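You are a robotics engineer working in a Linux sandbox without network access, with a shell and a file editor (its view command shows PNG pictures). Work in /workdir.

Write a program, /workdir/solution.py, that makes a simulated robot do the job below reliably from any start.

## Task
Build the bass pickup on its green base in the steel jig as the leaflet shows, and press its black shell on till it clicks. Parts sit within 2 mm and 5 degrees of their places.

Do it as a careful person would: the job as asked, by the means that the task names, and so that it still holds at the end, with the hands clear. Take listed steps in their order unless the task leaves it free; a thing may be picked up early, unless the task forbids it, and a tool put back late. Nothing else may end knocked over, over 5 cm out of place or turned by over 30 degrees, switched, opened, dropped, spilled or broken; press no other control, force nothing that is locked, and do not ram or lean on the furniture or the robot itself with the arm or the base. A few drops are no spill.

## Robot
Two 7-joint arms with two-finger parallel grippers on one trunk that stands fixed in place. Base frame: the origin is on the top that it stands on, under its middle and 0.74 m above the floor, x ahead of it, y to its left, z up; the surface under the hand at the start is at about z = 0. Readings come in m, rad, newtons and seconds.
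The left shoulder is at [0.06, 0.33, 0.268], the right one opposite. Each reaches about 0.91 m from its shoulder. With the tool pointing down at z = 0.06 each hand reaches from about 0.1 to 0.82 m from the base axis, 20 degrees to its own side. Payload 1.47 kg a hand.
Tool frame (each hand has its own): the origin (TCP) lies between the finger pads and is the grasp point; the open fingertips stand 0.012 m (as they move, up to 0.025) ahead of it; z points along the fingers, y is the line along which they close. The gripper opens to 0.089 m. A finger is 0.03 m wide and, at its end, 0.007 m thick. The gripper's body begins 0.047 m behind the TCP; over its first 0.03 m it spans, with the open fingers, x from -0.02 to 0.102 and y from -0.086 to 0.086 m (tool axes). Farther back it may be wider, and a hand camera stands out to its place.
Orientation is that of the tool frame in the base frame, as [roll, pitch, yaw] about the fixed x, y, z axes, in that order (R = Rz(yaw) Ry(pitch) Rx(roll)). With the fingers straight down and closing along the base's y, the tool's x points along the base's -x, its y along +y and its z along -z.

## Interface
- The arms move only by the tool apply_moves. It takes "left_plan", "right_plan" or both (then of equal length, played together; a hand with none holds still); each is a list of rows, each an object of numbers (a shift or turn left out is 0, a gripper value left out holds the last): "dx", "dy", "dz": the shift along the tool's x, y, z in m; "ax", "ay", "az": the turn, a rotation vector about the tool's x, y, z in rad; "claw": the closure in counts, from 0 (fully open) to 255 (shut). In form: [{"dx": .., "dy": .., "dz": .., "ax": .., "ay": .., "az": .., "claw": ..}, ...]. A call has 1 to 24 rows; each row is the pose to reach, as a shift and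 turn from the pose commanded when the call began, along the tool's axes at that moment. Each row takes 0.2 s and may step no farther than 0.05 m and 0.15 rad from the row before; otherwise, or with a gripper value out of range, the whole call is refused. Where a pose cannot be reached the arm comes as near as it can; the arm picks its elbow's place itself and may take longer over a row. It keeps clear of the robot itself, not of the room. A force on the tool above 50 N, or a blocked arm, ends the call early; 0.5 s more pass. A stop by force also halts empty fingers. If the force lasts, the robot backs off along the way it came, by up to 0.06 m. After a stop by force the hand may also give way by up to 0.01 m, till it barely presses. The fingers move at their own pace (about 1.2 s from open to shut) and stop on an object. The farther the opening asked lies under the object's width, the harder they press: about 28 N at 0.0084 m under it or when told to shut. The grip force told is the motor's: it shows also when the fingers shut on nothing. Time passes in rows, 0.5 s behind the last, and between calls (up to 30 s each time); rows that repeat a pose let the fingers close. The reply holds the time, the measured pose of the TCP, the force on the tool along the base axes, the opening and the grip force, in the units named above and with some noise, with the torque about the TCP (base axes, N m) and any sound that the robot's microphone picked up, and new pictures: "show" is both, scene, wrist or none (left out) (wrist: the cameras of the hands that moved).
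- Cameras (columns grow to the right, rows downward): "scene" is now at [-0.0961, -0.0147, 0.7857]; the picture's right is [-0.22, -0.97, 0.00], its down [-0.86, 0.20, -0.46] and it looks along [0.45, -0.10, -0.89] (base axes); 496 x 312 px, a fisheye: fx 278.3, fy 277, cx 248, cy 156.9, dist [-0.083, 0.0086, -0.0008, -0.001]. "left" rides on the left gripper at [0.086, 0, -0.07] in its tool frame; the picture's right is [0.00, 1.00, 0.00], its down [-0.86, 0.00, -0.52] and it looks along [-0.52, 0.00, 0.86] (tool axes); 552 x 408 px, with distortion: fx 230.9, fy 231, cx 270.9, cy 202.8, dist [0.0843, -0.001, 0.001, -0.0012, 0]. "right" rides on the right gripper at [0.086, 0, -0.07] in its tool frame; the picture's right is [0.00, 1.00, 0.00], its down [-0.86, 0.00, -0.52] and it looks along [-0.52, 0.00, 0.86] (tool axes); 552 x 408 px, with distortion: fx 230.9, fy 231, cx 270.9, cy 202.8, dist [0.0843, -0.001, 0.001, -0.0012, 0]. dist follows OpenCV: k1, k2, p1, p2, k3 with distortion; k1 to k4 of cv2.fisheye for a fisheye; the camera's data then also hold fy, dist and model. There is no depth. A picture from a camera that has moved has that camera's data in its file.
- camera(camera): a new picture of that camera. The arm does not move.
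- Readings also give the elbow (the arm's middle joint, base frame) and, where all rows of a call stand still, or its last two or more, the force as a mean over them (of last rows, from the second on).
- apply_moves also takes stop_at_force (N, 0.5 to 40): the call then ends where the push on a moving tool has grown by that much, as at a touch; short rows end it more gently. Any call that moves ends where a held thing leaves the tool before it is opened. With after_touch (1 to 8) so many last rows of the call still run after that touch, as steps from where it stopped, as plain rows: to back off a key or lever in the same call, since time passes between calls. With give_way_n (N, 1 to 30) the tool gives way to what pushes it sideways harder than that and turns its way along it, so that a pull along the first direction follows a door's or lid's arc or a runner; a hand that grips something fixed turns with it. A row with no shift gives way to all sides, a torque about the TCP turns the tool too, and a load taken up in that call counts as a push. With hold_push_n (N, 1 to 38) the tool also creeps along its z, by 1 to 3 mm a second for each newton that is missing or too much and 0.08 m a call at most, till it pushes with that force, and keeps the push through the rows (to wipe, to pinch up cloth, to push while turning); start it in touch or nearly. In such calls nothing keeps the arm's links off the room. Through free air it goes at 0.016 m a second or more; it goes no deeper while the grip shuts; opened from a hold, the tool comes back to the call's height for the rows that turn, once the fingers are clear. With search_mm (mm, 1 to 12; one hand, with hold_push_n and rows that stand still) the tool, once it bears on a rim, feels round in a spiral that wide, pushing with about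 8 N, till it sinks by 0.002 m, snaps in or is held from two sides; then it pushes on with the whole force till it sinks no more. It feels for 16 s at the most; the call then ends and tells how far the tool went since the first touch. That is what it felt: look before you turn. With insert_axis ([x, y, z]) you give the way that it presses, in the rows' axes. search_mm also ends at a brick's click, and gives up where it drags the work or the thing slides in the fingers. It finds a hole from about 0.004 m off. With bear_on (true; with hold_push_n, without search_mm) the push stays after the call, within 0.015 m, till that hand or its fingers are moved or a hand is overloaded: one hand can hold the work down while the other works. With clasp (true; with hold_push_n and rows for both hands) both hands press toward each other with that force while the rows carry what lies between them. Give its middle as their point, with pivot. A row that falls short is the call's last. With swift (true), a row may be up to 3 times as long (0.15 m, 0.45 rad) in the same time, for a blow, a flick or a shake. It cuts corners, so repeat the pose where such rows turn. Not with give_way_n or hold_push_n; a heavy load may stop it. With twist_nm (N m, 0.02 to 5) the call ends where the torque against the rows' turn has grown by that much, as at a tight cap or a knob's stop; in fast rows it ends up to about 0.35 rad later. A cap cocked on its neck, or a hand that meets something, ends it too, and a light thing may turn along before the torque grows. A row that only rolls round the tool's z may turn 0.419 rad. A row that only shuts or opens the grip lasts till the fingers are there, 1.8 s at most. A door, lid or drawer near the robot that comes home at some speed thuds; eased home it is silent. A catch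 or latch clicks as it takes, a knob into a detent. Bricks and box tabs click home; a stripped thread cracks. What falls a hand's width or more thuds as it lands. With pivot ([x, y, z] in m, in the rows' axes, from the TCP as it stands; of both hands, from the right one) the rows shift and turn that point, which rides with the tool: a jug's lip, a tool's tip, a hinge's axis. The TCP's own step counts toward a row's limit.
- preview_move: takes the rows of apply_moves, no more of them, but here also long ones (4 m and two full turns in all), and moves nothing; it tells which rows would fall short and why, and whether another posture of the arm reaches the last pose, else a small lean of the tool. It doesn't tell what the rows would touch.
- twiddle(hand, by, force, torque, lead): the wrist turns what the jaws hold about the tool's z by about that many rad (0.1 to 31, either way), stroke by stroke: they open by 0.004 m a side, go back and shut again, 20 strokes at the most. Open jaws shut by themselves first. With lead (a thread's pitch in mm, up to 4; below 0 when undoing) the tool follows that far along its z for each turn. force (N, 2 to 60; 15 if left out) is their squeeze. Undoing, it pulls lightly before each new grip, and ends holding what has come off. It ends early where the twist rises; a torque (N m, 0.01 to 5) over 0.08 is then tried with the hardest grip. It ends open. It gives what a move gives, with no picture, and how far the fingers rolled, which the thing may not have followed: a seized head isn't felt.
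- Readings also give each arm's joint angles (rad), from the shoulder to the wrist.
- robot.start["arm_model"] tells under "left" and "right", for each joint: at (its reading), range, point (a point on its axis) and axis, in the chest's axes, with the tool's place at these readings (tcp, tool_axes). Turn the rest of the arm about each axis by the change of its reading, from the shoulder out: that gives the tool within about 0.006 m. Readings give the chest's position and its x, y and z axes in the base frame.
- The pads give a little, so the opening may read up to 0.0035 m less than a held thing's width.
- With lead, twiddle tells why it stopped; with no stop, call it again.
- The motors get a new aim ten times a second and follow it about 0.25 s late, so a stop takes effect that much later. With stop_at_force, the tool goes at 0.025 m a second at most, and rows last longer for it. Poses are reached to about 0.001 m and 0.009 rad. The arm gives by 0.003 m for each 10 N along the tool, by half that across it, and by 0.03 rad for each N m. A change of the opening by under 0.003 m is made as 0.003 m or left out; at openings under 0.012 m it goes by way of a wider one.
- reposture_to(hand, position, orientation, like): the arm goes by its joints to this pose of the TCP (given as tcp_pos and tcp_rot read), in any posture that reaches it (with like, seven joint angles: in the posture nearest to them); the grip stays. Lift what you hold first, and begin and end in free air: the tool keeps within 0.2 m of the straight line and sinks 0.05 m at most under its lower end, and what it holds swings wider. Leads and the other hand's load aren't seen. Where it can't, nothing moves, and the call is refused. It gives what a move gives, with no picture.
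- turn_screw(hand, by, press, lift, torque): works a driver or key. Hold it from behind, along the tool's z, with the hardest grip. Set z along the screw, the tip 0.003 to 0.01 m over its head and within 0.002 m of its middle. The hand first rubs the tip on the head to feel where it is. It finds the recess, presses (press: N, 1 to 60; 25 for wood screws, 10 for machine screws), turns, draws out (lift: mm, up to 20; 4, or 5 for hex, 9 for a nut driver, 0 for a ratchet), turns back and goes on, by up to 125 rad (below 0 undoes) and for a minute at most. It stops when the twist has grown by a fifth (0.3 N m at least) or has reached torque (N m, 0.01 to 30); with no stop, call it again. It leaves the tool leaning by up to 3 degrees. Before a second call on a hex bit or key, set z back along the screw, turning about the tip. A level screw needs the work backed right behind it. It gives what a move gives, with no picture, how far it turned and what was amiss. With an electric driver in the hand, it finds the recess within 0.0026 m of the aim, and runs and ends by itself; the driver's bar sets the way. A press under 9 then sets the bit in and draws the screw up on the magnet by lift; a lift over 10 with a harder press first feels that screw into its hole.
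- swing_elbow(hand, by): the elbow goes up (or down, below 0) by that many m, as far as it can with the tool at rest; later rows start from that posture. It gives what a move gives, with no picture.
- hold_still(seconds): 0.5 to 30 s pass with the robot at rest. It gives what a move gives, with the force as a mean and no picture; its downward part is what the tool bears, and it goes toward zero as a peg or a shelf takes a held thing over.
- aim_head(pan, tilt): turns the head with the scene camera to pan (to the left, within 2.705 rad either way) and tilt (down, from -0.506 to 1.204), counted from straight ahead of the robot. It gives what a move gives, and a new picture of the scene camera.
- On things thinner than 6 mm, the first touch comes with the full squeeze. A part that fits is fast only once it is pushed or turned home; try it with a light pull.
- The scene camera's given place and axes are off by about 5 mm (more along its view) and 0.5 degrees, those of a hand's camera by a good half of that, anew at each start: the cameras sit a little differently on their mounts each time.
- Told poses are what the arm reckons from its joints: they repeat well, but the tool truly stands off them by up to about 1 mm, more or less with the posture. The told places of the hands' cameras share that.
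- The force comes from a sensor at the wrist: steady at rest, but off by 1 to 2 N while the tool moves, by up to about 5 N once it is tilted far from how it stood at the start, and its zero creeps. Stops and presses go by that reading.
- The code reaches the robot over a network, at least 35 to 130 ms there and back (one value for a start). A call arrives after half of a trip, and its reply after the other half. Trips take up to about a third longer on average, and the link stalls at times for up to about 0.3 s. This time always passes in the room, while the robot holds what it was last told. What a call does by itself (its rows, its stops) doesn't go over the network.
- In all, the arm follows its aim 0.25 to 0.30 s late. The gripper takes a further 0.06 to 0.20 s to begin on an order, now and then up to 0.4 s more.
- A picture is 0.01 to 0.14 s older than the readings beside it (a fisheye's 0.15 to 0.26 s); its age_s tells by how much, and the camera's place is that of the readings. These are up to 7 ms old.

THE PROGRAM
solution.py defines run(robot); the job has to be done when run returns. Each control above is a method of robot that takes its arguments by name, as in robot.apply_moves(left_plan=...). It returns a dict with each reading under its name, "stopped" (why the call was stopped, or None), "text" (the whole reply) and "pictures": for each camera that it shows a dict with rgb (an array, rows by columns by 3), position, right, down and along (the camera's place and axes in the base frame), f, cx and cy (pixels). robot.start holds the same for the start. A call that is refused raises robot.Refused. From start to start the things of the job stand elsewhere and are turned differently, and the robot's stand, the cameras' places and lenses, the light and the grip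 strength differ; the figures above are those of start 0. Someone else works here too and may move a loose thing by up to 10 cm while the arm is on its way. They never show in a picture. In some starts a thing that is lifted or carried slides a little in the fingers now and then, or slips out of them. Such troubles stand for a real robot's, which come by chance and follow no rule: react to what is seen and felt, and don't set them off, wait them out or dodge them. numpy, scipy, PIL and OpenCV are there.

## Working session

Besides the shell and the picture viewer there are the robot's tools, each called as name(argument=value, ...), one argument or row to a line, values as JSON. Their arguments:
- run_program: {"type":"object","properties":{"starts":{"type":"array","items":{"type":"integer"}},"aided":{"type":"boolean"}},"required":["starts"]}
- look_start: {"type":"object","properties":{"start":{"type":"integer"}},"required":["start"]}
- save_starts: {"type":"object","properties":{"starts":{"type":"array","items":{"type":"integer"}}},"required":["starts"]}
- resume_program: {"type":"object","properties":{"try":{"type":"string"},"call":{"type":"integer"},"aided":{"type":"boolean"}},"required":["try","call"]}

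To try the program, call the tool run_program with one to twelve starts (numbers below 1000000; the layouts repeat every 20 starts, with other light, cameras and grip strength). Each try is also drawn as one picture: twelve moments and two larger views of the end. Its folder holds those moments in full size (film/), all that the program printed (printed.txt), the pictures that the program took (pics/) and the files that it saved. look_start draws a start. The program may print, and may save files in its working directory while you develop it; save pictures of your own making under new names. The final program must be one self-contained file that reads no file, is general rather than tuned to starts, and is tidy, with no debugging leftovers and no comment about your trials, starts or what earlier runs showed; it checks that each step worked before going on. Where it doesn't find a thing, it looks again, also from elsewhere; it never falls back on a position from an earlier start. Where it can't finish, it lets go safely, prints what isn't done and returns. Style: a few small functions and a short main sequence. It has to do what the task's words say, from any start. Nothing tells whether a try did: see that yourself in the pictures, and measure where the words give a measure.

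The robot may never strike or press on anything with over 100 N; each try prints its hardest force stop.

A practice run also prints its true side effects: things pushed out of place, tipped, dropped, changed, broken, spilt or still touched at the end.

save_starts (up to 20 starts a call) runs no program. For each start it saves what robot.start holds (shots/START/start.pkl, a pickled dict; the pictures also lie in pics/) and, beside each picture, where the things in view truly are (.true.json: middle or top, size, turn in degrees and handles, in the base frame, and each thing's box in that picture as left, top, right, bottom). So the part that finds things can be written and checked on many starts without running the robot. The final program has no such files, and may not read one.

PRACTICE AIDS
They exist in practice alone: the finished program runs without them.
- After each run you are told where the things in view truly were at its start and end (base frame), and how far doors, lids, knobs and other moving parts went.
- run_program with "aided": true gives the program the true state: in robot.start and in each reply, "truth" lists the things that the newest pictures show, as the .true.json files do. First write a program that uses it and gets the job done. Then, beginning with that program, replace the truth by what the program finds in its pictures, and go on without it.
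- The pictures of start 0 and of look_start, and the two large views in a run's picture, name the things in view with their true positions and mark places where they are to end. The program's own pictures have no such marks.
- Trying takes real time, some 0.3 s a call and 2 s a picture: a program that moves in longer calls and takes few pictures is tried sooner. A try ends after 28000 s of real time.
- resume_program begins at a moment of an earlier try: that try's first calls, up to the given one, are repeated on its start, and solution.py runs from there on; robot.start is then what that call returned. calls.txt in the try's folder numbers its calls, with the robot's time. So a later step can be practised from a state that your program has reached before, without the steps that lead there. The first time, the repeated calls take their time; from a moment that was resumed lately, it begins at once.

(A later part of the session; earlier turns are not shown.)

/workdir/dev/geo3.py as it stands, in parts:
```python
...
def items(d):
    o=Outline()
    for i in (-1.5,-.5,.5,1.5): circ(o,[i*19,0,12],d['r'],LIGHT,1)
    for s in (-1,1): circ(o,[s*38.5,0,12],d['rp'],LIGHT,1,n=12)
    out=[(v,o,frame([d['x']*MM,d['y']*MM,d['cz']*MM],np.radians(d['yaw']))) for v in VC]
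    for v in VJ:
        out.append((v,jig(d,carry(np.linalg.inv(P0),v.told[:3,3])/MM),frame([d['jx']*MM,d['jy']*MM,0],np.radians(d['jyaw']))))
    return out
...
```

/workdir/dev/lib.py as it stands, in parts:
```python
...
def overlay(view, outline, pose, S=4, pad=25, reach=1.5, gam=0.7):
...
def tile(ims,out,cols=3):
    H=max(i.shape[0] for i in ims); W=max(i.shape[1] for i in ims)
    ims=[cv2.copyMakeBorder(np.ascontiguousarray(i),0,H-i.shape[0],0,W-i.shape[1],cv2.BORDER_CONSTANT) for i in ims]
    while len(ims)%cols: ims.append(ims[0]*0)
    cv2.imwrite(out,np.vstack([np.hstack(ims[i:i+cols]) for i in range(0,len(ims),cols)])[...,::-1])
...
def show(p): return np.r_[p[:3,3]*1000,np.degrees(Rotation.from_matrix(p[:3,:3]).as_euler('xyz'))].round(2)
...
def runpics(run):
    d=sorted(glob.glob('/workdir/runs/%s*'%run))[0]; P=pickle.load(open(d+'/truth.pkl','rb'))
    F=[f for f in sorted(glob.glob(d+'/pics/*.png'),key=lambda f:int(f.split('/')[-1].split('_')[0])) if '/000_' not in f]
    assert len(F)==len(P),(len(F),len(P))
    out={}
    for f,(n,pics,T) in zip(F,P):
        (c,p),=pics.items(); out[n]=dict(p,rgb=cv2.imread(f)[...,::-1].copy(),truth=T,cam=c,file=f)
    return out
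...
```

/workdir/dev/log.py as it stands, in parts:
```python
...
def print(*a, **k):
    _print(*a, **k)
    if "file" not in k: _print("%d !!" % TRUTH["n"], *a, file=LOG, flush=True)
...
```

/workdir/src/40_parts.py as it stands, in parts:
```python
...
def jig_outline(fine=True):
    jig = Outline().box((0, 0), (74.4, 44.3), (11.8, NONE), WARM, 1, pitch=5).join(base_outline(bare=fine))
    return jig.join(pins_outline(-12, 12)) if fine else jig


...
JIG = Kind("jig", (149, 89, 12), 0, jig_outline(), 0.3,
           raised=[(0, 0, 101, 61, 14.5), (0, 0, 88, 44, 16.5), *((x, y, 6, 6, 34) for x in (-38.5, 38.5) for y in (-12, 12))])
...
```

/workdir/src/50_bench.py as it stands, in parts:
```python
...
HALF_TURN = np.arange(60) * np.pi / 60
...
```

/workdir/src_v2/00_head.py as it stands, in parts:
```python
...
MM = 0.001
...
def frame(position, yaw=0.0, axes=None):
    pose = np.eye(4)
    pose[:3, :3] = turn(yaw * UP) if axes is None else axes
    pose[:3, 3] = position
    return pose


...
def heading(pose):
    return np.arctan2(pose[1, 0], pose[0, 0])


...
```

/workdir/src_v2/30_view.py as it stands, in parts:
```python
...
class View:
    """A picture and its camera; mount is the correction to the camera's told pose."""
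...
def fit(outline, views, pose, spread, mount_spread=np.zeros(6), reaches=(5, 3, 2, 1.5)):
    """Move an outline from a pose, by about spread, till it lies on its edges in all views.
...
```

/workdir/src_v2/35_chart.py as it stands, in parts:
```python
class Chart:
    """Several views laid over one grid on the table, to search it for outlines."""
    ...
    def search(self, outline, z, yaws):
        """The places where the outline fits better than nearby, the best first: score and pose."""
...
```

```bash
cd /workdir && cat dev/cal2.py; cat dev/see.py; cat dev/log.py; cat runs/031_start59/calls.txt | cut -c1-200; ls runs/031_start59 runs/031_start59/pics
```

```text
from lib import *
import time
rng=np.random.default_rng(1)
coarse=Outline().box((0, 0), (74.4, 44.3), (11.8, NONE), WARM, 1, pitch=5).join(base_outline(False))
SP,MS=[.005,.005,.0001,.002,.002,.05],[.003]*3+[.006]*3
res=[]
for d in [d for a in sys.argv[1:] for d in sorted(glob.glob('/workdir/runs/%s*'%a))]:
    run=d.split('/')[-1]; P=runpics(run); L=[l.split() for l in open(d+'/log.txt')]
    for w in L:
        if w[1]!='jig': continue
        n=int(w[0]); use=[k for k in P if k<n and P[k]['cam']==w[2]][-int(w[3]):]
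        c=np.array([t['centre'] for k in use for t in P[k]['truth'] if 'pickup base' in t['name']][0]); out=[]
        for trial in range(3):
            m0=rng.normal(0,1,6)*np.r_[[.003]*3,[.005]*3]*(trial>0)
            views=[View(P[k],m0,opening=0.089) for k in use]
            g=frame([*(c[:2]+rng.normal(0,.004,2)),0],-np.pi/2+rng.normal(0,.02))
            jig,met,m=fit(coarse,views,g,SP,MS,(30,20,14,9,6))
            jig,met2,m2=fit(JIG.outline,[View(P[k],m0+m,opening=0.089) for k in use],jig,SP,MS,(6,4,2,1.5))
            out.append('%s %.2f'%(((jig[:2,3]-c[:2])*1000).round(0),met2)); res.append(met2)
            if trial==0: out.append(str(((m+m2)*1000).round(1)))
        print(run[4:],w[2][0],' | '.join(out),flush=True)
print(np.sort(res)[:8])
from lib import *
# see.py run cols scale box|- calls...
P=runpics(sys.argv[1]); box=None if sys.argv[4]=='-' else list(map(int,sys.argv[4].split(',')))
ims=[]
for n in sys.argv[5:]:
    k=min(P,key=lambda k:abs(k-int(n))); im=np.ascontiguousarray(pic(P[k],float(sys.argv[3]),box=box)); cv2.putText(im,str(k),(5,18),0,0.6,(255,255,0),2); ims.append(im)
tile(ims,'/workdir/tmp/a.png',int(sys.argv[2]))


import pickle, sys, time
LOG = open("log.txt", "w"); TRUTH = {"now": [], "n": 0, "seen": set()}
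NAMES = {"jig": "pickup base", "keeper bar": "keeper", "ferrite bar": "ferrite", "coil": "coil", "pole piece": "pole p", "shell": "shell"}
def fmt(v):
    if isinstance(v, np.ndarray) and v.shape == (4, 4):
        e = np.degrees(Rotation.from_matrix(v[:3, :3]).as_euler("xyz"))
        return "<%.1f %.1f %.1f|%.1f %.1f %.1f>" % (*(v[:3, 3] * 1000), *e)
    if isinstance(v, np.ndarray): return "[" + " ".join("%.1f" % x for x in v.ravel()) + "]"
    if isinstance(v, (float, np.floating)): return "%.2f" % v
    if isinstance(v, (list, tuple)): return "(" + " ".join(fmt(x) for x in v) + ")"
    return str(v).replace("\n", " / ")
KINDS = {k.name: k for k in list(globals().values()) if isinstance(k, Kind)}
def save_state(bench, work):
    pack = lambda things: [(t.kind.name, t.pose, t.score) for t in things]
    pickle.dump(dict(hands=[(h.jig, h.mount, h.bias) for h in bench.hands], fixed=pack(bench.fixed), things=pack(bench.things), jig=bench.jig,
                     leaflet=bench.room.leaflets[0], done=[STEPS.index(s) for s in work.done], play=work.play), open("state_%d.pkl" % TRUTH["n"], "wb"))
def load_state(robot, path):
    S = pickle.load(open(path, "rb")); bench, work = Bench(robot), Work()
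    for h, (jig, mount, bias) in zip(bench.hands, S["hands"]):
        h.jig, h.mount, h.bias = jig, mount, bias; h.read(robot.start); h.aim = h.pose
    bench.lay_out(S["jig"], S["leaflet"])
    bench.fixed, bench.things = ([Thing(KINDS[k], p, s) for k, p, s in S[n]] for n in ("fixed", "things"))
    work.done, work.play = [STEPS[i] for i in S["done"]], S["play"]
    return bench, work
def note(*a, true=None, look=None, kind=None, state=None):
    if state: save_state(*state)
    s = " ".join(fmt(v) for v in a)
    if true is not None:
        T = [t for t in TRUTH["now"] if NAMES.get(true[0].name, "pole p") in t["name"]]
        if T:
            t = min(T, key=lambda t: np.linalg.norm(np.array(t["centre"][:2]) - true[1][:2, 3]))
            d = true[1][:3, :3].T @ (np.r_[t["centre"][:2], t["foot_top_z"][0]] - true[1][:3, 3]) * 1000
            s += " TRUE %s yaw %.0f tilt %s" % (fmt(d), (t["yaw"] - np.degrees(heading(true[1])) + 90) % 180 - 90, t.get("tilt"))
    if look is not None:
        seen = {}
        for c in ("left", "right", "scene"):
            look.robot.camera(camera=c)
            for t in TRUTH["now"]:
                if NAMES.get(kind.name, "pole p") in t["name"]: seen[tuple(t["centre"])] = t
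        s += " " + str([(t["centre"], t["foot_top_z"][0], t["yaw"], t["tilt"]) for t in seen.values() if t["tilt"] > 1 or not kind.small or tuple(t["centre"]) not in TRUTH["seen"] and abs(t["centre"][2] - 0.03) > 0.0015])
    print("%d %s" % (TRUTH["n"], s), file=LOG, flush=True)
_print = print
def print(*a, **k):
    _print(*a, **k)
    if "file" not in k: _print("%d !!" % TRUTH["n"], *a, file=LOG, flush=True)
_run = run
def run(robot):
    PICS = []
    def wrap(name):
        f = getattr(robot, name)
        def g(**k):
            try: r = f(**k)
            except robot.Refused as e:
                note("  REFUSED", name, str(e)[:120]); raise
            TRUTH["n"] += 1
            if r.get("pictures"):
                TRUTH["now"] = r.get("truth", [])
                if TRUTH["n"] < 60: TRUTH["seen"] |= {tuple(t["centre"]) for t in TRUTH["now"]}
                PICS.append((TRUTH["n"], {c: {a: b for a, b in p.items() if a != "rgb"} for c, p in r["pictures"].items()}, TRUTH["now"]))
            if name != "preview_move" and (r.get("stopped") and "stop_at_force" not in k and "search_mm" not in k and "left the tool" not in r["stopped"] or "out of reach" in r["text"]):
                side = k.get("hand") or ("left" if "left_plan" in k else "right")
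                note("  STOP", name, side, np.array(r[side + "_tcp_pos"]) * 1000, r[side + "_joint angles"], (r["stopped"] or "out of reach")[:110])
            for l in r["text"].split("\n"):
                if "heard" in l: note("  HEARD", name, l)
            return r
        setattr(robot, name, g)
    for name in ("camera", "aim_head", "apply_moves", "reposture_to", "hold_still", "preview_move"): wrap(name)
    try: _run(robot)
    finally:
        pickle.dump(PICS, open("truth.pkl", "wb")); _print("calls", TRUTH["n"], "pics", len(PICS), "cpu", round(time.process_time()))
1 1.4 s aim_head
2 5.1 s reposture_to
3 6.9 s reposture_to
4 8.6 s reposture_to
5 10.4 s reposture_to
6 10.5 s camera
7 13.1 s reposture_to
8 13.2 s camera
9 15.9 s reposture_to
10 16.0 s camera
11 17.0 s reposture_to
12 17.1 s camera
13 19.3 s reposture_to
14 20.9 s reposture_to
runs/031_start59:
calls.txt
film
film.png
log.txt
pics
printed.txt
solution.py
truth.pkl

runs/031_start59/pics:
000_left.json
000_left.png
000_right.json
000_right.png
000_scene.json
000_scene.png
001_scene.json
001_scene.png
007_right.json
007_right.png
010_right.json
010_right.png
012_right.json
012_right.png
014_right.json
014_right.png
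```

```bash
cd /workdir/dev && python see.py 031_start59 2 1.3 - 6 8 10 12; cat lib.py
```

```text
import sys,glob,pickle,json
sys.path.insert(0,'/workdir/dev')
import cam
from cam import load
import numpy as np, cv2
np.set_printoptions(precision=3,suppress=True,linewidth=170)
def note(*a,**k): pass
for f in sorted(glob.glob('/workdir/src/*.py')): exec(compile(open(f).read(),f,'exec'))
def overlay(view, outline, pose, S=4, pad=25, reach=1.5, gam=0.7):
    P=np.linalg.inv(view.camera)@pose
    pts,e,n,st=find_edges(view,outline,P,reach); at=view.pixels(carry(P,pts))
    if not len(at): return np.zeros((10,10,3),np.uint8)
    x0,y0=np.maximum(at.min(0)-pad,0).astype(int); x1,y1=np.minimum(at.max(0)+pad,view.rgb.shape[1::-1]).astype(int)
    im=cv2.resize((255*(view.rgb[y0:y1,x0:x1]/255.)**gam).astype(np.uint8),None,fx=S,fy=S,interpolation=cv2.INTER_CUBIC)
    for a,b,s in zip(at,e,st):
        cv2.circle(im,tuple(np.round(((a-[x0,y0])+.5)*S-.5).astype(int)),1,(255,0,0) if s>0.2 else (0,0,255),-1)
    return im[::-1,::-1].copy()
def tile(ims,out,cols=3):
    H=max(i.shape[0] for i in ims); W=max(i.shape[1] for i in ims)
    ims=[cv2.copyMakeBorder(np.ascontiguousarray(i),0,H-i.shape[0],0,W-i.shape[1],cv2.BORDER_CONSTANT) for i in ims]
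    while len(ims)%cols: ims.append(ims[0]*0)
    cv2.imwrite(out,np.vstack([np.hstack(ims[i:i+cols]) for i in range(0,len(ims),cols)])[...,::-1])
def topv(view,pose,hx,hy,z,res,gam=0.7):
    X,Y=np.meshgrid(np.arange(-hx,hx,res),np.arange(hy,-hy,-res))
    uv=view.project(carry(pose,np.stack([X,Y,0*X+z],-1)*MM)).astype(np.float32)
    return (255*(cv2.remap(view.rgb,uv[...,0],uv[...,1],cv2.INTER_CUBIC)/255.)**gam).astype(np.uint8)
def show(p): return np.r_[p[:3,3]*1000,np.degrees(Rotation.from_matrix(p[:3,:3]).as_euler('xyz'))].round(2)
def dataset(path):
    D=pickle.load(open(path,'rb'))
    D['views']=[View(p,D[h]['mount'],0.089) for h in ('left','right') for p in D[h]['survey']]
    D['calviews']=[View(p,D[h]['mount'],0.089) for h in ('left','right') for p in D[h]['cal']]
    D['jig']=D['left']['jig']; return D
def near_truth(D,name,pose):
    T=[t for t in D['truth'] if name in t['name']]
    if not T: return 999,0
    t=min(T,key=lambda t:np.linalg.norm(t['centre'][:2]-pose[:2,3]))
    return np.linalg.norm(t['centre'][:2]-pose[:2,3])*1000, (np.degrees(heading(pose))-t['yaw']+90)%180-90
def runpics(run):
    d=sorted(glob.glob('/workdir/runs/%s*'%run))[0]; P=pickle.load(open(d+'/truth.pkl','rb'))
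    F=[f for f in sorted(glob.glob(d+'/pics/*.png'),key=lambda f:int(f.split('/')[-1].split('_')[0])) if '/000_' not in f]
    assert len(F)==len(P),(len(F),len(P))
    out={}
    for f,(n,pics,T) in zip(F,P):
        (c,p),=pics.items(); out[n]=dict(p,rgb=cv2.imread(f)[...,::-1].copy(),truth=T,cam=c,file=f)
    return out
def mounts(run):
    d=sorted(glob.glob('/workdir/runs/%s*'%run))[0]; M={}
    for l in open(d+'/log.txt'):
        if ' jig ' in l and '[' in l and l.split()[1]=='jig':
            M[l.split()[2]]=np.array(l.split('[')[1].split(']')[0].split(),float)/1000
    return M
def pic(p,S=1,gam=0.75,box=None):
    im=p['rgb'][::-1,::-1] if p['cam']!='scene' else p['rgb']
    if box: im=im[box[1]:box[3],box[0]:box[2]]
    return cv2.resize((255*(im/255.)**gam).astype(np.uint8),None,fx=S,fy=S,interpolation=cv2.INTER_CUBIC)
```

View /workdir/tmp/a.png

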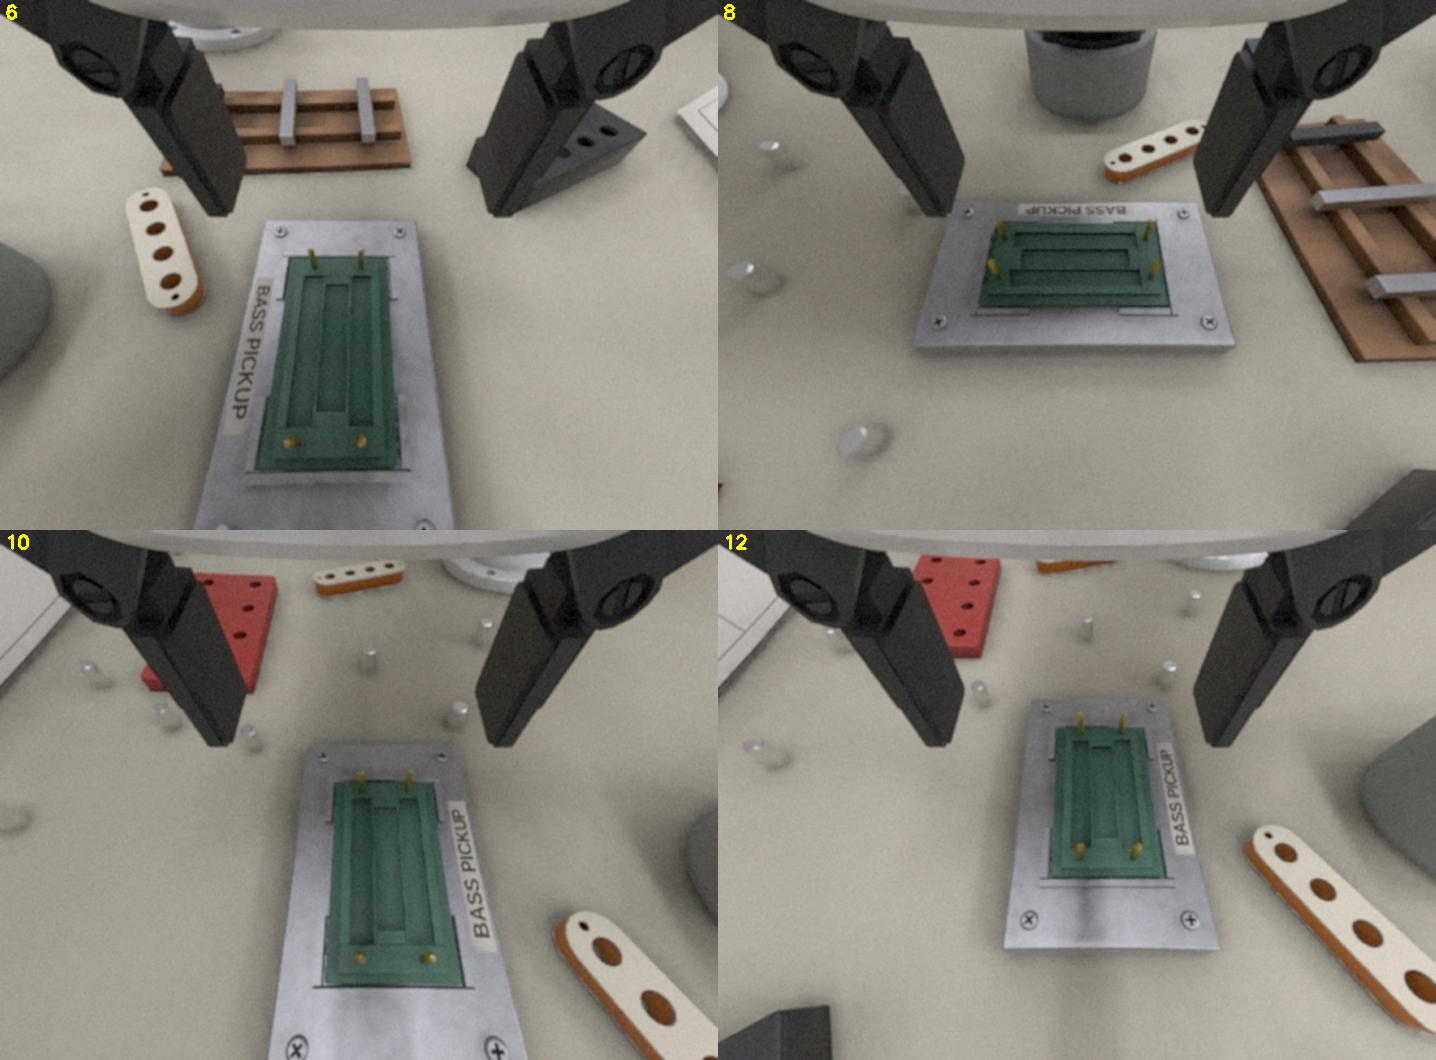

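```bash
cd /workdir/dev && cat > cal3.py <<'E'
from lib import *
P=runpics('031_start59')
use=[k for k in P if P[k]['cam']=='right']
c=np.array([t['centre'] for k in use for t in P[k]['truth'] if 'pickup base' in t['name']][0]); print(c,[t['yaw'] for k in use for t in P[k]['truth'] if 'pickup base' in t['name']][0])
sc=View(P[1]); ch=Chart([sc],(0.05,-0.5),(0.75,0.5),3*MM); J=ch.search(JIG.outline,0,HALF_TURN-np.pi); print([(round(float(s),2),show(p)) for s,p in J[:3]])
j=J[0][1]
views=[View(P[k],opening=0.089) for k in use]
chart = Chart(views, j[:2, 3] - 0.12, j[:2, 3] + 0.12)
SP,MS=[.005,.005,.0001,.002,.002,.05],[.003]*3+[.006]*3
for s,g in chart.search(JIG.outline, 0, heading(j) + np.radians([-3, 0, 3]))[:4]:
    jig,met,m=fit(jig_outline(False),views,g,SP,MS,(30,20,14,9,6))
    V=[View(P[k],m,opening=0.089) for k in use]
    jig2,met2,m2=fit(JIG.outline,V,jig,SP,MS,(6,4,2,1.5))
    print(round(float(s),2),show(g),show(jig),round(met,2),m*1000,'\n   ',show(jig2),round(met2,2),(m+m2)*1000)
    if 'ims' not in globals():
        V=[View(P[k],m+m2,opening=0.089) for k in use]
        ims=[overlay(v,JIG.outline,jig2,3,10) for v in V]; tile(ims,'/workdir/tmp/a.png',2)
E
python cal3.py; grep -h ' jig ' ../runs/031*/log.txt | cut -c1-150
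```

```text
[ 0.191 -0.01   0.023] -90.0
[(0.48, array([203.,  -8.,   0.,   0.,   0., -90.])), (0.2, array([203.,  43.,   0.,   0.,   0., -90.])), (0.18, array([ 698.,  139.,    0.,    0.,    0., -114.]))]
0.45 [191.  -12.5   0.    0.    0.  -90. ] [190.08 -10.2   -0.    -0.06   0.13 -89.47] 0.53 [  0.187   2.144   0.003  -5.525 -10.651 -11.178] 
    [190.17 -10.28  -0.    -0.08   0.14 -89.31] 0.55 [ -0.418   2.704  -0.282  -2.955  -6.912 -15.106]
0.42 [191.   -6.5   0.    0.    0.  -90. ] [190.08 -10.2   -0.    -0.06   0.13 -89.45] 0.54 [  0.195   2.125   0.01   -5.63  -10.688 -11.296] 
    [190.17 -10.33  -0.    -0.08   0.14 -89.31] 0.54 [ -0.312   2.713  -0.384  -2.992  -7.654 -15.492]
0.26 [191.   26.5   0.    0.    0.  -90. ] [189.8   26.77  -0.     0.08   0.03 -89.44] 0.3 [ -0.745   3.269   1.314   0.471  -3.476 -10.117] 
    [189.71  28.31  -0.     0.08   0.04 -89.41] 0.24 [ -0.852   3.134   1.201  -0.615  -3.083 -11.492]
0.25 [191.  16.   0.   0.   0. -90.] [189.84  20.01  -0.     0.08   0.04 -89.33] 0.3 [-1.024  2.856  0.968 -2.995 -1.988 -9.605] 
    [189.72  19.7   -0.     0.09   0.04 -89.34] 0.25 [ -1.057   2.856   1.106  -3.24   -1.618 -11.014]
15 jig right 4 <241.3 41.1 0.4|-0.1 -0.1 -90.1> 0.78 [0.6 -2.2 2.0 -1.8 2.8 3.5]
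38 jig left 4 <240.5 39.2 0.6|-0.2 0.1 -90.1> 0.80 [0.7 0.3 -8.2 -5.2 -2.6 -2.3]
15 jig right 4 <290.4 -10.4 -0.2|-0.1 -0.1 -89.9> 0.79 [0.3 2.1 0.2 -5.1 -3.1 -5.2]
40 jig left 4 <292.2 -10.0 -0.1|-0.1 0.1 -90.0> 0.77 [0.9 2.2 0.9 -0.3 0.4 2.8]
20 jig right 4 <291.5 -9.4 0.9|-0.2 0.1 -89.3> 0.68 [-0.4 1.5 -0.8 -6.0 9.5 -9.8]
44 jig left 4 <290.4 -9.4 0.4|-0.0 0.2 -89.7> 0.73 [-1.3 1.1 3.5 -3.8 4.7 -3.2]
15 jig right 4 <290.5 -59.1 -0.2|-0.1 -0.0 -89.3> 0.70 [-3.6 3.0 -8.5 -0.8 2.4 -10.9]
39 jig left 4 <292.2 -60.3 0.6|-0.2 0.1 -90.1> 0.81 [2.0 2.7 -4.5 0.5 -7.8 -4.5]
15 jig right 4 <291.2 -10.6 0.3|-0.2 -0.1 -89.7> 0.80 [-0.6 -0.5 2.4 4.7 -0.7 -6.6]
39 jig left 4 <290.3 -9.5 -0.1|-0.1 -0.1 -90.1> 0.81 [-0.5 -1.2 1.8 -0.1 -6.8 7.2]
15 jig right 4 <241.5 -9.7 0.6|-0.1 0.1 -89.9> 0.75 [-2.0 0.0 -0.1 -0.8 1.5 -10.7]
39 jig left 4 <240.2 -9.6 0.2|-0.2 0.1 -89.7> 0.74 [0.2 -1.8 6.7 -2.1 -0.3 -1.1]
15 jig right 4 <290.7 40.2 0.5|-0.2 -0.1 -89.9> 0.78 [-0.5 -2.8 -2.6 -1.3 7.2 1.8]
38 jig left 4 <291.6 40.3 0.6|-0.0 0.0 -89.8> 0.81 [0.7 -0.1 -3.0 -2.4 -1.8 -1.8]
15 jig right 4 <290.6 39.2 0.3|-0.0 -0.1 -89.6> 0.74 [0.5 0.7 0.8 -6.7 4.7 0.1]
39 jig left 4 <290.2 40.3 0.3|-0.1 0.0 -90.1> 0.84 [0.6 0.5 -4.0 -8.5 -4.1 1.7]
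15 jig right 4 <291.4 -10.5 0.3|-0.2 -0.0 -90.2> 0.78 [1.0 -2.4 4.2 -3.7 1.0 7.1]
39 jig left 4 <289.9 -9.2 0.2|-0.1 0.0 -90.3> 0.76 [2.2 2.0 3.7 -5.0 -4.4 2.8]
```

View /workdir/tmp/a.png

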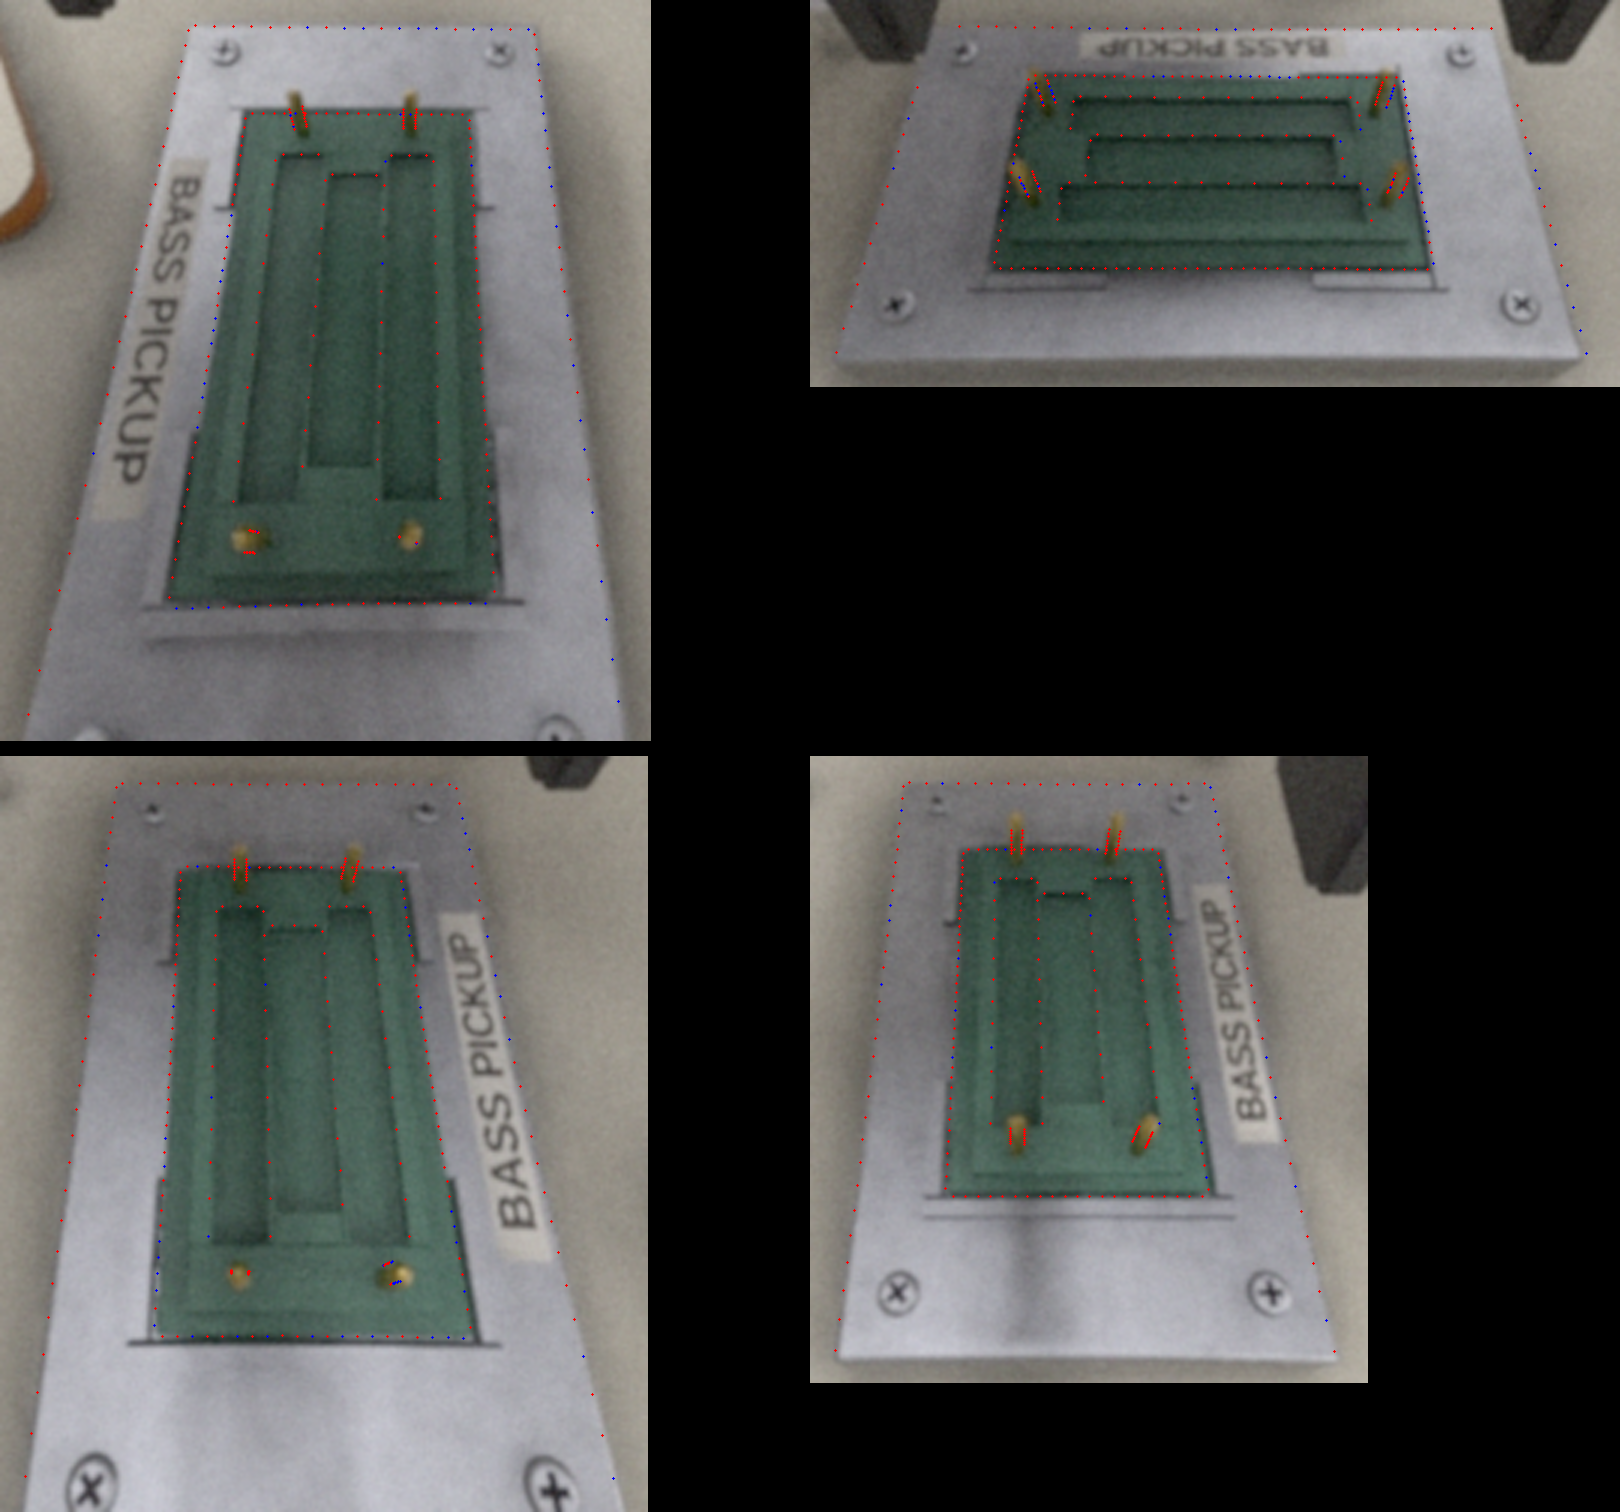

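```bash
cd /workdir && python dev/sum.py 031 170 14
```

```text
031_start20 | 0:v1.0 t0.0 | 1:in+3.2 S15.2 v1.0 t-0.0 | 2:v1.0 t1.9 v1.0 t0.4 | 3:v1.0 t-0.0 | 4:v1.0 t0.3 
   5:v1.0 t0.2 | 6:v1.0 t0.0 | 7:v0.9 t-0.2 | 8:v0.9 t0.2 | 9:v0.9 t0.1 | 10:in+2.1 S24.9 v0.9 t-0.2 | 11:v1.0 t-0.2 | 12:v1.0 t-0.1 | 13:in+17.7 S15.9 v0.8 t1.4 t1.4 t0.2* t0.3*
031_start26 | 0:in+2.1 S14.3 v1.0 t-0.0 | 1:in+2.8 S15.4 v1.0 t0.1 | 2:v1.0 t2.0 v1.0 t0.0 | 3:v1.0 t0.2 | 4:v1.0 t0.2 
   5:v1.0 t-0.1 | 6:v1.0 t-0.1 | 7:v0.9 t-0.3 | 8:v0.9 t-0.2 | 9:LOAD0.30 v1.0 t-0.4 | 10:LOAD0.37 in+10.6 S24.1 v0.9 t-0.4 | 11:v1.0 t-0.5 | 12:v1.0 t-0.4 | 13:v0.0 in+18.2 S15.7 v0.8 t1.0 t1.0 t-0.3* t-0.1*
   [13] 510 !! the shell is no longer under the hand
   [13] 522   stray shell <387.2 -1.6 15.1|45.8 2.7 -55.6> 0.21 TRUE [-31.9 32.1 -57.0] yaw -19 tilt 0
031_start27 | 0:in+2.5 S14.9 v1.0 t-0.2 | 1:in+2.8 S14.7 v1.0 t0.1 | 2:v1.0 t-0.1 | 3:v1.0 t0.2 | 4:v1.0 t0.1 
   5:v1.0 t-0.1 | 6:v0.8 t-0.0 | 7:v0.9 t0.0 | 8:v0.9 t-0.2 | 9:LOAD0.19 v0.9 t-0.2 | 10:LOAD0.12 v0.9 t0.2 | 11:v1.0 t-0.3 | 12:v1.0 t-0.0 | 13:in+19.4 S17.0 v0.8 t1.2 t1.3 t0.0* t0.2*
   [12] 493 !! the lying pole piece is no longer at [0.266 0.392 0.   ]
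031_start29 | 0:in+2.9 S14.4 v1.0 t0.0 | 1:in+3.1 S15.2 v1.0 t0.2 | 2:LOAD0.36 v1.0 t2.0 v1.0 t0.1 | 3:v1.0 t0.2 | 4:v1.0 t0.4 
   5:v1.0 t0.1 | 6:v1.0 t0.2 | 7:v0.8 t0.3 | 8:v0.2 v0.9 t0.1 | 9:v0.9 t0.1 | 10:LOAD0.27 in+10.2 S23.7 v0.9 t0.0 | 11:LOAD0.32 v1.0 t0.5 | 12:LOAD0.28 v1.0 t-0.1 | 13:v0.8 t1.7 t1.7 t0.6* t0.6*
   [8] 348   opening 0.00 <375.8 -37.2 85.7|-179.9 -0.2 30.0> stopped (right hand): the held thing lef
   [8] 348 !! the pole piece is not in the fingers
   [10] 452   put <160.0 -84.1 0.0|0.0 0.0 101.4> [0.3 -0.4 -0.2] [1.2 -0.8 0.4] 9.20
   [11] 491 !! the pole piece is no longer at [0.263 0.381 0.   ]
   [12] 528 !! the pole piece is no longer at [0.336 0.012 0.   ]
   [12] 543   REFUSED reposture_to it found no way there; nothing moved
   [12] 543   REFUSED reposture_to it found no way there; nothing moved
   [12] 543   REFUSED reposture_to it found no way there; nothing moved
   [12] 544   REFUSED reposture_to it found no way there; nothing moved
   [12] 544   REFUSED reposture_to it found no way there; nothing moved
   [12] 545   REFUSED reposture_to it found no way there; nothing moved
   [12] 546   REFUSED reposture_to it found no way there; nothing moved
   [12] 548   REFUSED reposture_to it found no way there; nothing moved
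031_start31 | 0:v1.0 t-0.3 | 1:in+2.8 S14.7 v1.0 t-0.3 | 2:v1.0 t-0.1 | 3:v1.0 t-0.1 | 4:v1.0 t-0.2 
   5:in+8.8 S24.5 v1.0 t-0.2 | 6:v1.0 t-0.6 | 7:in+2.2 S25.1 v0.9 t-0.7 | 8:v0.8 t-1.0 | 9:v0.9 t-0.9 | 10:v0.9 t-0.6 | 11:v1.0 t-1.0 | 12:v1.0 t-0.8 | 13:in+18.7 S16.0 v0.8 t0.9 t0.8 t-0.2* t-0.3*
   [5] 220   REFUSED reposture_to it found no way there; nothing moved
   [6] 253   REFUSED reposture_to it found no way there; nothing moved
   [6] 253   REFUSED reposture_to it found no way there; nothing moved
   [6] 254   REFUSED reposture_to it found no way there; nothing moved
   [6] 254   REFUSED reposture_to it found no way there; nothing moved
   [6] 255   REFUSED reposture_to it found no way there; nothing moved
   [6] 256   REFUSED reposture_to it found no way there; nothing moved
   [6] 256   REFUSED reposture_to it found no way there; nothing moved
   [6] 256   REFUSED reposture_to it found no way there; nothing moved
   [6] 256   REFUSED reposture_to it found no way there; nothing moved
   [6] 256   REFUSED reposture_to it found no way there; nothing moved
   [6] 256   REFUSED reposture_to it found no way there; nothing moved
   [6] 257   REFUSED reposture_to it found no way there; nothing moved
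   [6] 257   REFUSED reposture_to it found no way there; nothing moved
031_start33 | 0:in+1.7 S13.8 v1.0 t0.0 | 1:in+2.0 S14.6 v1.0 t0.1 | 2:v1.0 t2.2 v1.0 t0.2 | 3:v1.0 t0.2 | 4:v1.0 t0.1 
   5:v1.0 t-0.3 | 6:v1.0 t-0.3 | 7:v0.9 t-0.4 | 8:v0.9 t0.0 | 9:v1.0 t-0.4 | 10:LOAD0.35 in+8.9 S24.1 v0.9 t-0.1 | 11:v1.0 t-0.4 | 12:in+8.3 S23.8 v1.0 t-0.3 | 13:in+18.2 S15.6 v0.8 t1.3 t1.3 t0.1* t0.1*
   [2] 144   put <160.0 115.3 0.0|0.0 0.0 74.1> [-0.1 0.2 -0.0] [0.9 -1.7 0.9] 10.80
   [5] 264   REFUSED reposture_to it found no way there; nothing moved
   [5] 264   REFUSED reposture_to it found no way there; nothing moved
   [9] 406   REFUSED reposture_to it found no way there; nothing moved
   [9] 406   REFUSED reposture_to it found no way there; nothing moved
   [9] 407   REFUSED reposture_to it found no way there; nothing moved
   [9] 407   REFUSED reposture_to it found no way there; nothing moved
   [9] 408   REFUSED reposture_to it found no way there; nothing moved
   [9] 409   REFUSED reposture_to it found no way there; nothing moved
   [9] 409   REFUSED reposture_to it found no way there; nothing moved
   [9] 409   REFUSED reposture_to it found no way there; nothing moved
031_start34 | 0:in+2.5 S15.2 v1.0 t-0.1 | 1:in+2.7 S14.4 v1.0 t-0.1 | 2:v1.0 t1.3 v1.0 t-0.0 | 3:v1.0 t0.1 | 4:v1.0 t0.1 
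   5:v1.0 t0.0 | 6:v0.8 t-0.5 | 7:in+9.6 S23.6 v0.8 t-0.3 | 8:v0.9 t-0.2 | 9:v0.9 t-0.4 | 10:v0.9 t-0.2 | 11:v1.0 t-0.2 | 12:v1.0 t-0.1 | 13:v0.8 t1.2 t1.4 t0.2* t0.1*
031_start37 | 0:v1.0 t-0.3 | 1:in+3.4 S14.4 v1.0 t-0.5 | 2:v0.2 v1.0 t-0.6 | 3:v1.0 t-0.3 | 4:LOAD0.12 in+6.8 v0.3 v0.3 v1.0 t-0.4 
   5:v1.0 t-0.5 | 6:v1.0 t-0.3 | 7:v0.9 t-0.3 | 8:in+9.4 S21.9 v0.8 t-0.3 | 9:LOAD0.19 v1.0 t-0.3 | 10:v0.9 t-0.4 | 11:v1.0 t-0.4 | 12:v1.0 t-0.4 | 13:v0.8 t1.4 t1.3 t-0.2* t0.1*
   [2] 139   put <160.0 139.2 0.0|0.0 0.0 75.0> [0.3 0.5 0.2] [0.5 -0.3 0.3] 10.70
   [2] 154 !! the fingers missed the ferrite bar
   [2] 166   stray ferrite bar <219.5 59.9 6.3|0.0 -15.8 -17.2> 0.13 TRUE [-79.2 58.9 15.9] yaw -88 tilt 0
   [2] 168   REFUSED reposture_to it found no way there; nothing moved
   [2] 168   REFUSED reposture_to it found no way there; nothing moved
   [2] 168   REFUSED reposture_to it found no way there; nothing moved
   [2] 168   REFUSED reposture_to it found no way there; nothing moved
   [2] 168   REFUSED reposture_to it found no way there; nothing moved
   [2] 168   REFUSED reposture_to it found no way there; nothing moved
   [2] 168   REFUSED reposture_to it found no way there; nothing moved
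   [2] 168   REFUSED reposture_to it found no way there; nothing moved
   [4] 267   opening 0.00 <304.5 11.9 58.0|179.3 0.1 89.4> stopped in row 3 (right hand): the held 
   [4] 267 !! the coil is not in the fingers
   [4] 279   stray coil <328.4 69.6 11.7|-11.0 -2.2 -98.7> 0.62 TRUE [-2.2 4.6 -0.8] yaw -0 tilt 10
031_start38 | 0:in+1.9 S14.7 v1.0 t0.0 | 1:v1.0 t1.5 v1.0 t-0.1 | 2:v1.0 t0.1 | 3:v1.0 t-0.0 | 4:v1.0 t0.1 
   5:v1.0 t-0.2 | 6:v1.0 t0.2 | 7:in+9.9 S25.0 v0.9 t-0.2 | 8:v0.9 t-0.1 | 9:v1.0 t-0.2 | 10:v1.0 t-0.1 | 11:v1.0 t-0.1 | 12:v0.9 t-0.1 | 13:v0.8 t1.6 t1.1 t0.6* t0.3*
031_start59 
   [None] 12 !! the right hand's camera did not find the jig; not done: keeper bar, keeper bar, ferrite bar, coil, coil, pole piece, pole piece, pole piece, pole piece, pole piece,
```

```bash
cd /workdir/dev && cat > cal3.py <<'E'
from lib import *
P=runpics('031_start59')
use=[k for k in P if P[k]['cam']=='right']
print({k:v for k,v in P[use[0]].items() if k in('f','fy','cx','cy','dist','age_s')},[P[k].get('age_s') for k in use])
g=frame([.1905,-.010,0],-np.pi/2)
rng=np.random.default_rng(0)
SP,MS=[.005,.005,.0001,.002,.002,.05],[.003]*3+[.006]*3
for t in range(10):
    m=rng.normal(0,1,6)*np.r_[[.004]*3,[.008]*3]*(t>0); jig=g; out=[]
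    for o,r in ((jig_outline(False),(30,20,14,9,6)),(JIG.outline,(6,4,2,1.5)),(JIG.outline,(6,4,2,1.5)),(JIG.outline,(4,2,1.5))):
        jig,met,d=fit(o,[View(P[k],m,opening=0.089) for k in use],jig,SP,MS,r); m=m+d; out.append(round(float(met),2))
    print(show(jig),out,(m*1000).round(1))
for k in use:
    jig,met,d=fit(JIG.outline,[View(P[k],m,opening=0.089)],jig,[.005,.005,.005,.02,.02,.05],np.zeros(6),(6,4,2,1.5)); print(k,show(jig),met)
E
python cal3.py
```

```text
{'f': 230.9, 'cx': 270.9, 'cy': 202.8, 'fy': 231.0, 'dist': array([ 0.084, -0.001,  0.001, -0.001,  0.   ]), 'age_s': 0.092} [0.092, 0.118, 0.11, 0.087]
[190.14 -10.73  -0.    -0.11   0.18 -89.21] [0.53, 0.54, 0.54, 0.55] [ -0.8   3.3  -0.2  -0.4  -4.2 -16.1]
[190.19  -9.91   0.    -0.12   0.15 -89.23] [0.53, 0.54, 0.57, 0.58] [ -0.6   3.5   0.1   2.5  -5.4 -16.4]
[190.2  -10.27   0.    -0.12   0.16 -89.21] [0.54, 0.55, 0.54, 0.56] [ -0.5   3.2  -0.4   0.3  -5.9 -17.6]
[190.1  -10.92  -0.    -0.1    0.25 -89.25] [0.54, 0.54, 0.55, 0.58] [ -0.5   3.5  -0.1  -0.2  -6.1 -15.6]
[190.11 -10.78  -0.    -0.11   0.17 -89.23] [0.54, 0.54, 0.54, 0.56] [ -0.6   3.4  -0.3   0.2  -5.6 -16.9]
[190.21  -9.91  -0.    -0.11   0.17 -89.25] [0.53, 0.54, 0.57, 0.58] [ -1.1   3.3   0.3   0.9  -1.8 -14.2]
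[190.1  -10.81  -0.01  -0.1    0.23 -89.24] [0.53, 0.54, 0.55, 0.56] [ -0.8   3.2  -0.1  -1.3  -4.8 -15. ]
[190.2   -9.89  -0.    -0.12   0.14 -89.25] [0.52, 0.56, 0.58, 0.59] [ -1.2   3.1   0.3   0.3  -1.3 -13.9]
[190.15 -10.57  -0.    -0.11   0.16 -89.21] [0.52, 0.54, 0.54, 0.54] [ -0.6   3.3  -0.4  -0.2  -5.3 -16.9]
[190.1  -10.71  -0.    -0.09   0.2  -89.26] [0.53, 0.54, 0.54, 0.56] [ -0.6   3.5  -0.4   0.9  -6.  -16.6]
6 [190.32  -9.75   0.6   -0.13   0.53 -89.49] 0.6701519029423765
8 [189.96 -11.18  -0.29  -0.26   0.35 -89.01] 0.7986128526673102
10 [189.82  -9.78   0.91  -0.86   0.3  -89.33] 0.6647061039537362
12 [189.78 -10.38   0.7   -0.83   0.44 -89.31] 0.7139799720546574
```

```bash
cd /workdir && awk '$1>=210 && $1<=275' runs/031_start31/log.txt | cut -c1-170 | uniq -c | head -60; echo; awk '$1>=125 && $1<=200' runs/031_start37/log.txt | cut -c1-260 | uniq -c
```

```text
      1 216   shows 4 0.98 TRUE [0.4 0.6 0.2] yaw 0 tilt 0
      1 219   touch -0.22 4 False
      1 220   base <0.3 0.0 0.2|-0.0 0.0 -0.2> 0.57 TRUE [-0.9 -0.2 11.5] yaw -0 tilt 0
      1 220 STEP 5 pole piece
      1 220   REFUSED reposture_to it found no way there; nothing moved
      1 224 pick pole piece right <219.0 -342.1 0.0|0.0 0.0 0.0> 0.86 0.00 0 0 -0.30
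      1 229   fit <218.9 -342.0 -0.4|-0.0 0.0 -0.0> 0.90 1 TRUE [-0.9 1.0 0.4] yaw -47 tilt 0
      1 232   down [0.5 0.0 -0.1] [-0.1 -0.5 -0.2] False
      1 236   load <-1.3 0.0 0.5|-0.0 -0.4 -0.0> 0.64 TRUE [-0.2 0.1 0.2] yaw -47 tilt 0
      1 236   base <-0.2 0.1 0.2|-0.0 0.0 -0.3> 0.46 TRUE [-0.4 -0.3 11.5] yaw -0 tilt 0
      1 238   miss [-0.0 -0.2 -0.0] TRUE [1.8 0.4 15.0] yaw -47 tilt 0
      1 239   in 33.57 24.79 [-0.1 -0.6 1.7] True
      1 240   search 24.46 [-0.7 -1.0] [-0.4 -1.1 2.0] stopped in row 3 (right hand): it sank and bears again, or i
      1 249   shows 5 0.97 TRUE [0.9 0.4 -0.0] yaw -43 tilt 0
      1 252   touch -0.24 4 False
      1 253   base <-0.3 0.0 0.4|-0.0 0.0 -0.0> 0.59 TRUE [-0.3 -0.2 11.3] yaw -0 tilt 0
      1 253 STEP 6 pole piece
      2 253   REFUSED reposture_to it found no way there; nothing moved
      2 254   REFUSED reposture_to it found no way there; nothing moved
      1 255   REFUSED reposture_to it found no way there; nothing moved
      6 256   REFUSED reposture_to it found no way there; nothing moved
     15 257   REFUSED reposture_to it found no way there; nothing moved
      1 258   REFUSED reposture_to it found no way there; nothing moved
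      1 259   REFUSED reposture_to it found no way there; nothing moved
      1 262 pick pole piece right <129.0 -178.6 0.0|0.0 0.0 0.0> 0.91 60.00 0 0 -0.30
      1 267   fit <129.5 -178.1 -0.1|-0.0 0.0 -0.0> 0.77 1 TRUE [-0.5 0.1 0.1] yaw -21 tilt 0
      1 270   down [0.2 -0.1 -0.2] [-0.2 -0.6 0.0] False
      1 274   load <-0.9 -0.0 0.4|0.0 -0.1 0.0> 0.87 TRUE [0.5 0.2 0.0] yaw -72 tilt 1
      1 274   base <0.0 0.4 0.4|-0.0 0.0 -0.0> 0.50 TRUE [-0.6 -0.6 11.3] yaw -0 tilt 0

      1 127 pick ferrite bar right <227.0 258.7 14.0|0.0 0.0 75.0> 0.92 0.00 0 0.00 0.50
      1 132   fit <226.6 258.3 14.0|0.0 -0.0 74.9> 0.82 1 TRUE [1.7 0.1 0.0] yaw -1 tilt 0
      1 135   down [0.0 0.5 0.1] [0.5 -0.1 0.0] False
      1 139   put <160.0 139.2 0.0|0.0 0.0 75.0> [0.3 0.5 0.2] [0.5 -0.3 0.3] 10.70
      1 145 pick ferrite bar right <161.0 140.2 0.0|0.0 0.0 75.0> 0.77 0.00 0 0.00 0
      1 150   fit <160.7 139.7 -0.0|-0.0 -0.0 75.3> 0.47 1 TRUE [1.3 0.0 0.0] yaw -1 tilt 0
      1 153   down [0.3 -0.3 -0.6] [1.0 0.1 -0.3] False
      1 154 !! the fingers missed the ferrite bar
      1 159   lost [([0.16, 0.14, 0.004], 0.0, -105.0, 0)]
      1 166   shows 2 0.16 TRUE [101.7 130.1 -14.7] yaw -15 tilt 0
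      1 166   stray ferrite bar <219.5 59.9 6.3|0.0 -15.8 -17.2> 0.13 TRUE [-79.2 58.9 15.9] yaw -88 tilt 0
      8 168   REFUSED reposture_to it found no way there; nothing moved
      1 172 round ((ferr <159.0 140.4 0.0|0.0 0.0 75.0> 0.76) (pole <160.5 36.9 0.0|0.0 0.0 0.0> 0.73))
      1 174 pick ferrite bar left <158.5 139.9 0.0|0.0 0.0 75.0> 0.74 180.00 0 0.00 0
      1 179   fit <159.0 141.2 -0.0|0.0 0.0 75.0> 0.58 1 TRUE [-1.0 -1.3 0.0] yaw 0 tilt 0
      1 182   down [-0.4 -0.3 0.4] [-0.3 0.0 0.1] False
      1 186   load <0.5 -0.0 -0.4|0.0 -1.2 0.0> 0.54 TRUE [1.0 1.2 0.0] yaw 0 tilt 0
      1 186   base <0.2 0.7 -0.0|0.0 -0.0 -0.2> 0.74 TRUE [0.1 0.1 11.8] yaw 0 tilt 0
      1 188   miss [0.3 0.0 -0.0] TRUE [0.1 0.0 5.3] yaw 0 tilt 1
      1 189   in 17.08 17.16 [-0.3 0.2 0.3] True
      1 199   shows 2 1.00 TRUE [1.0 -0.6 0.2] yaw -0 tilt 0
```

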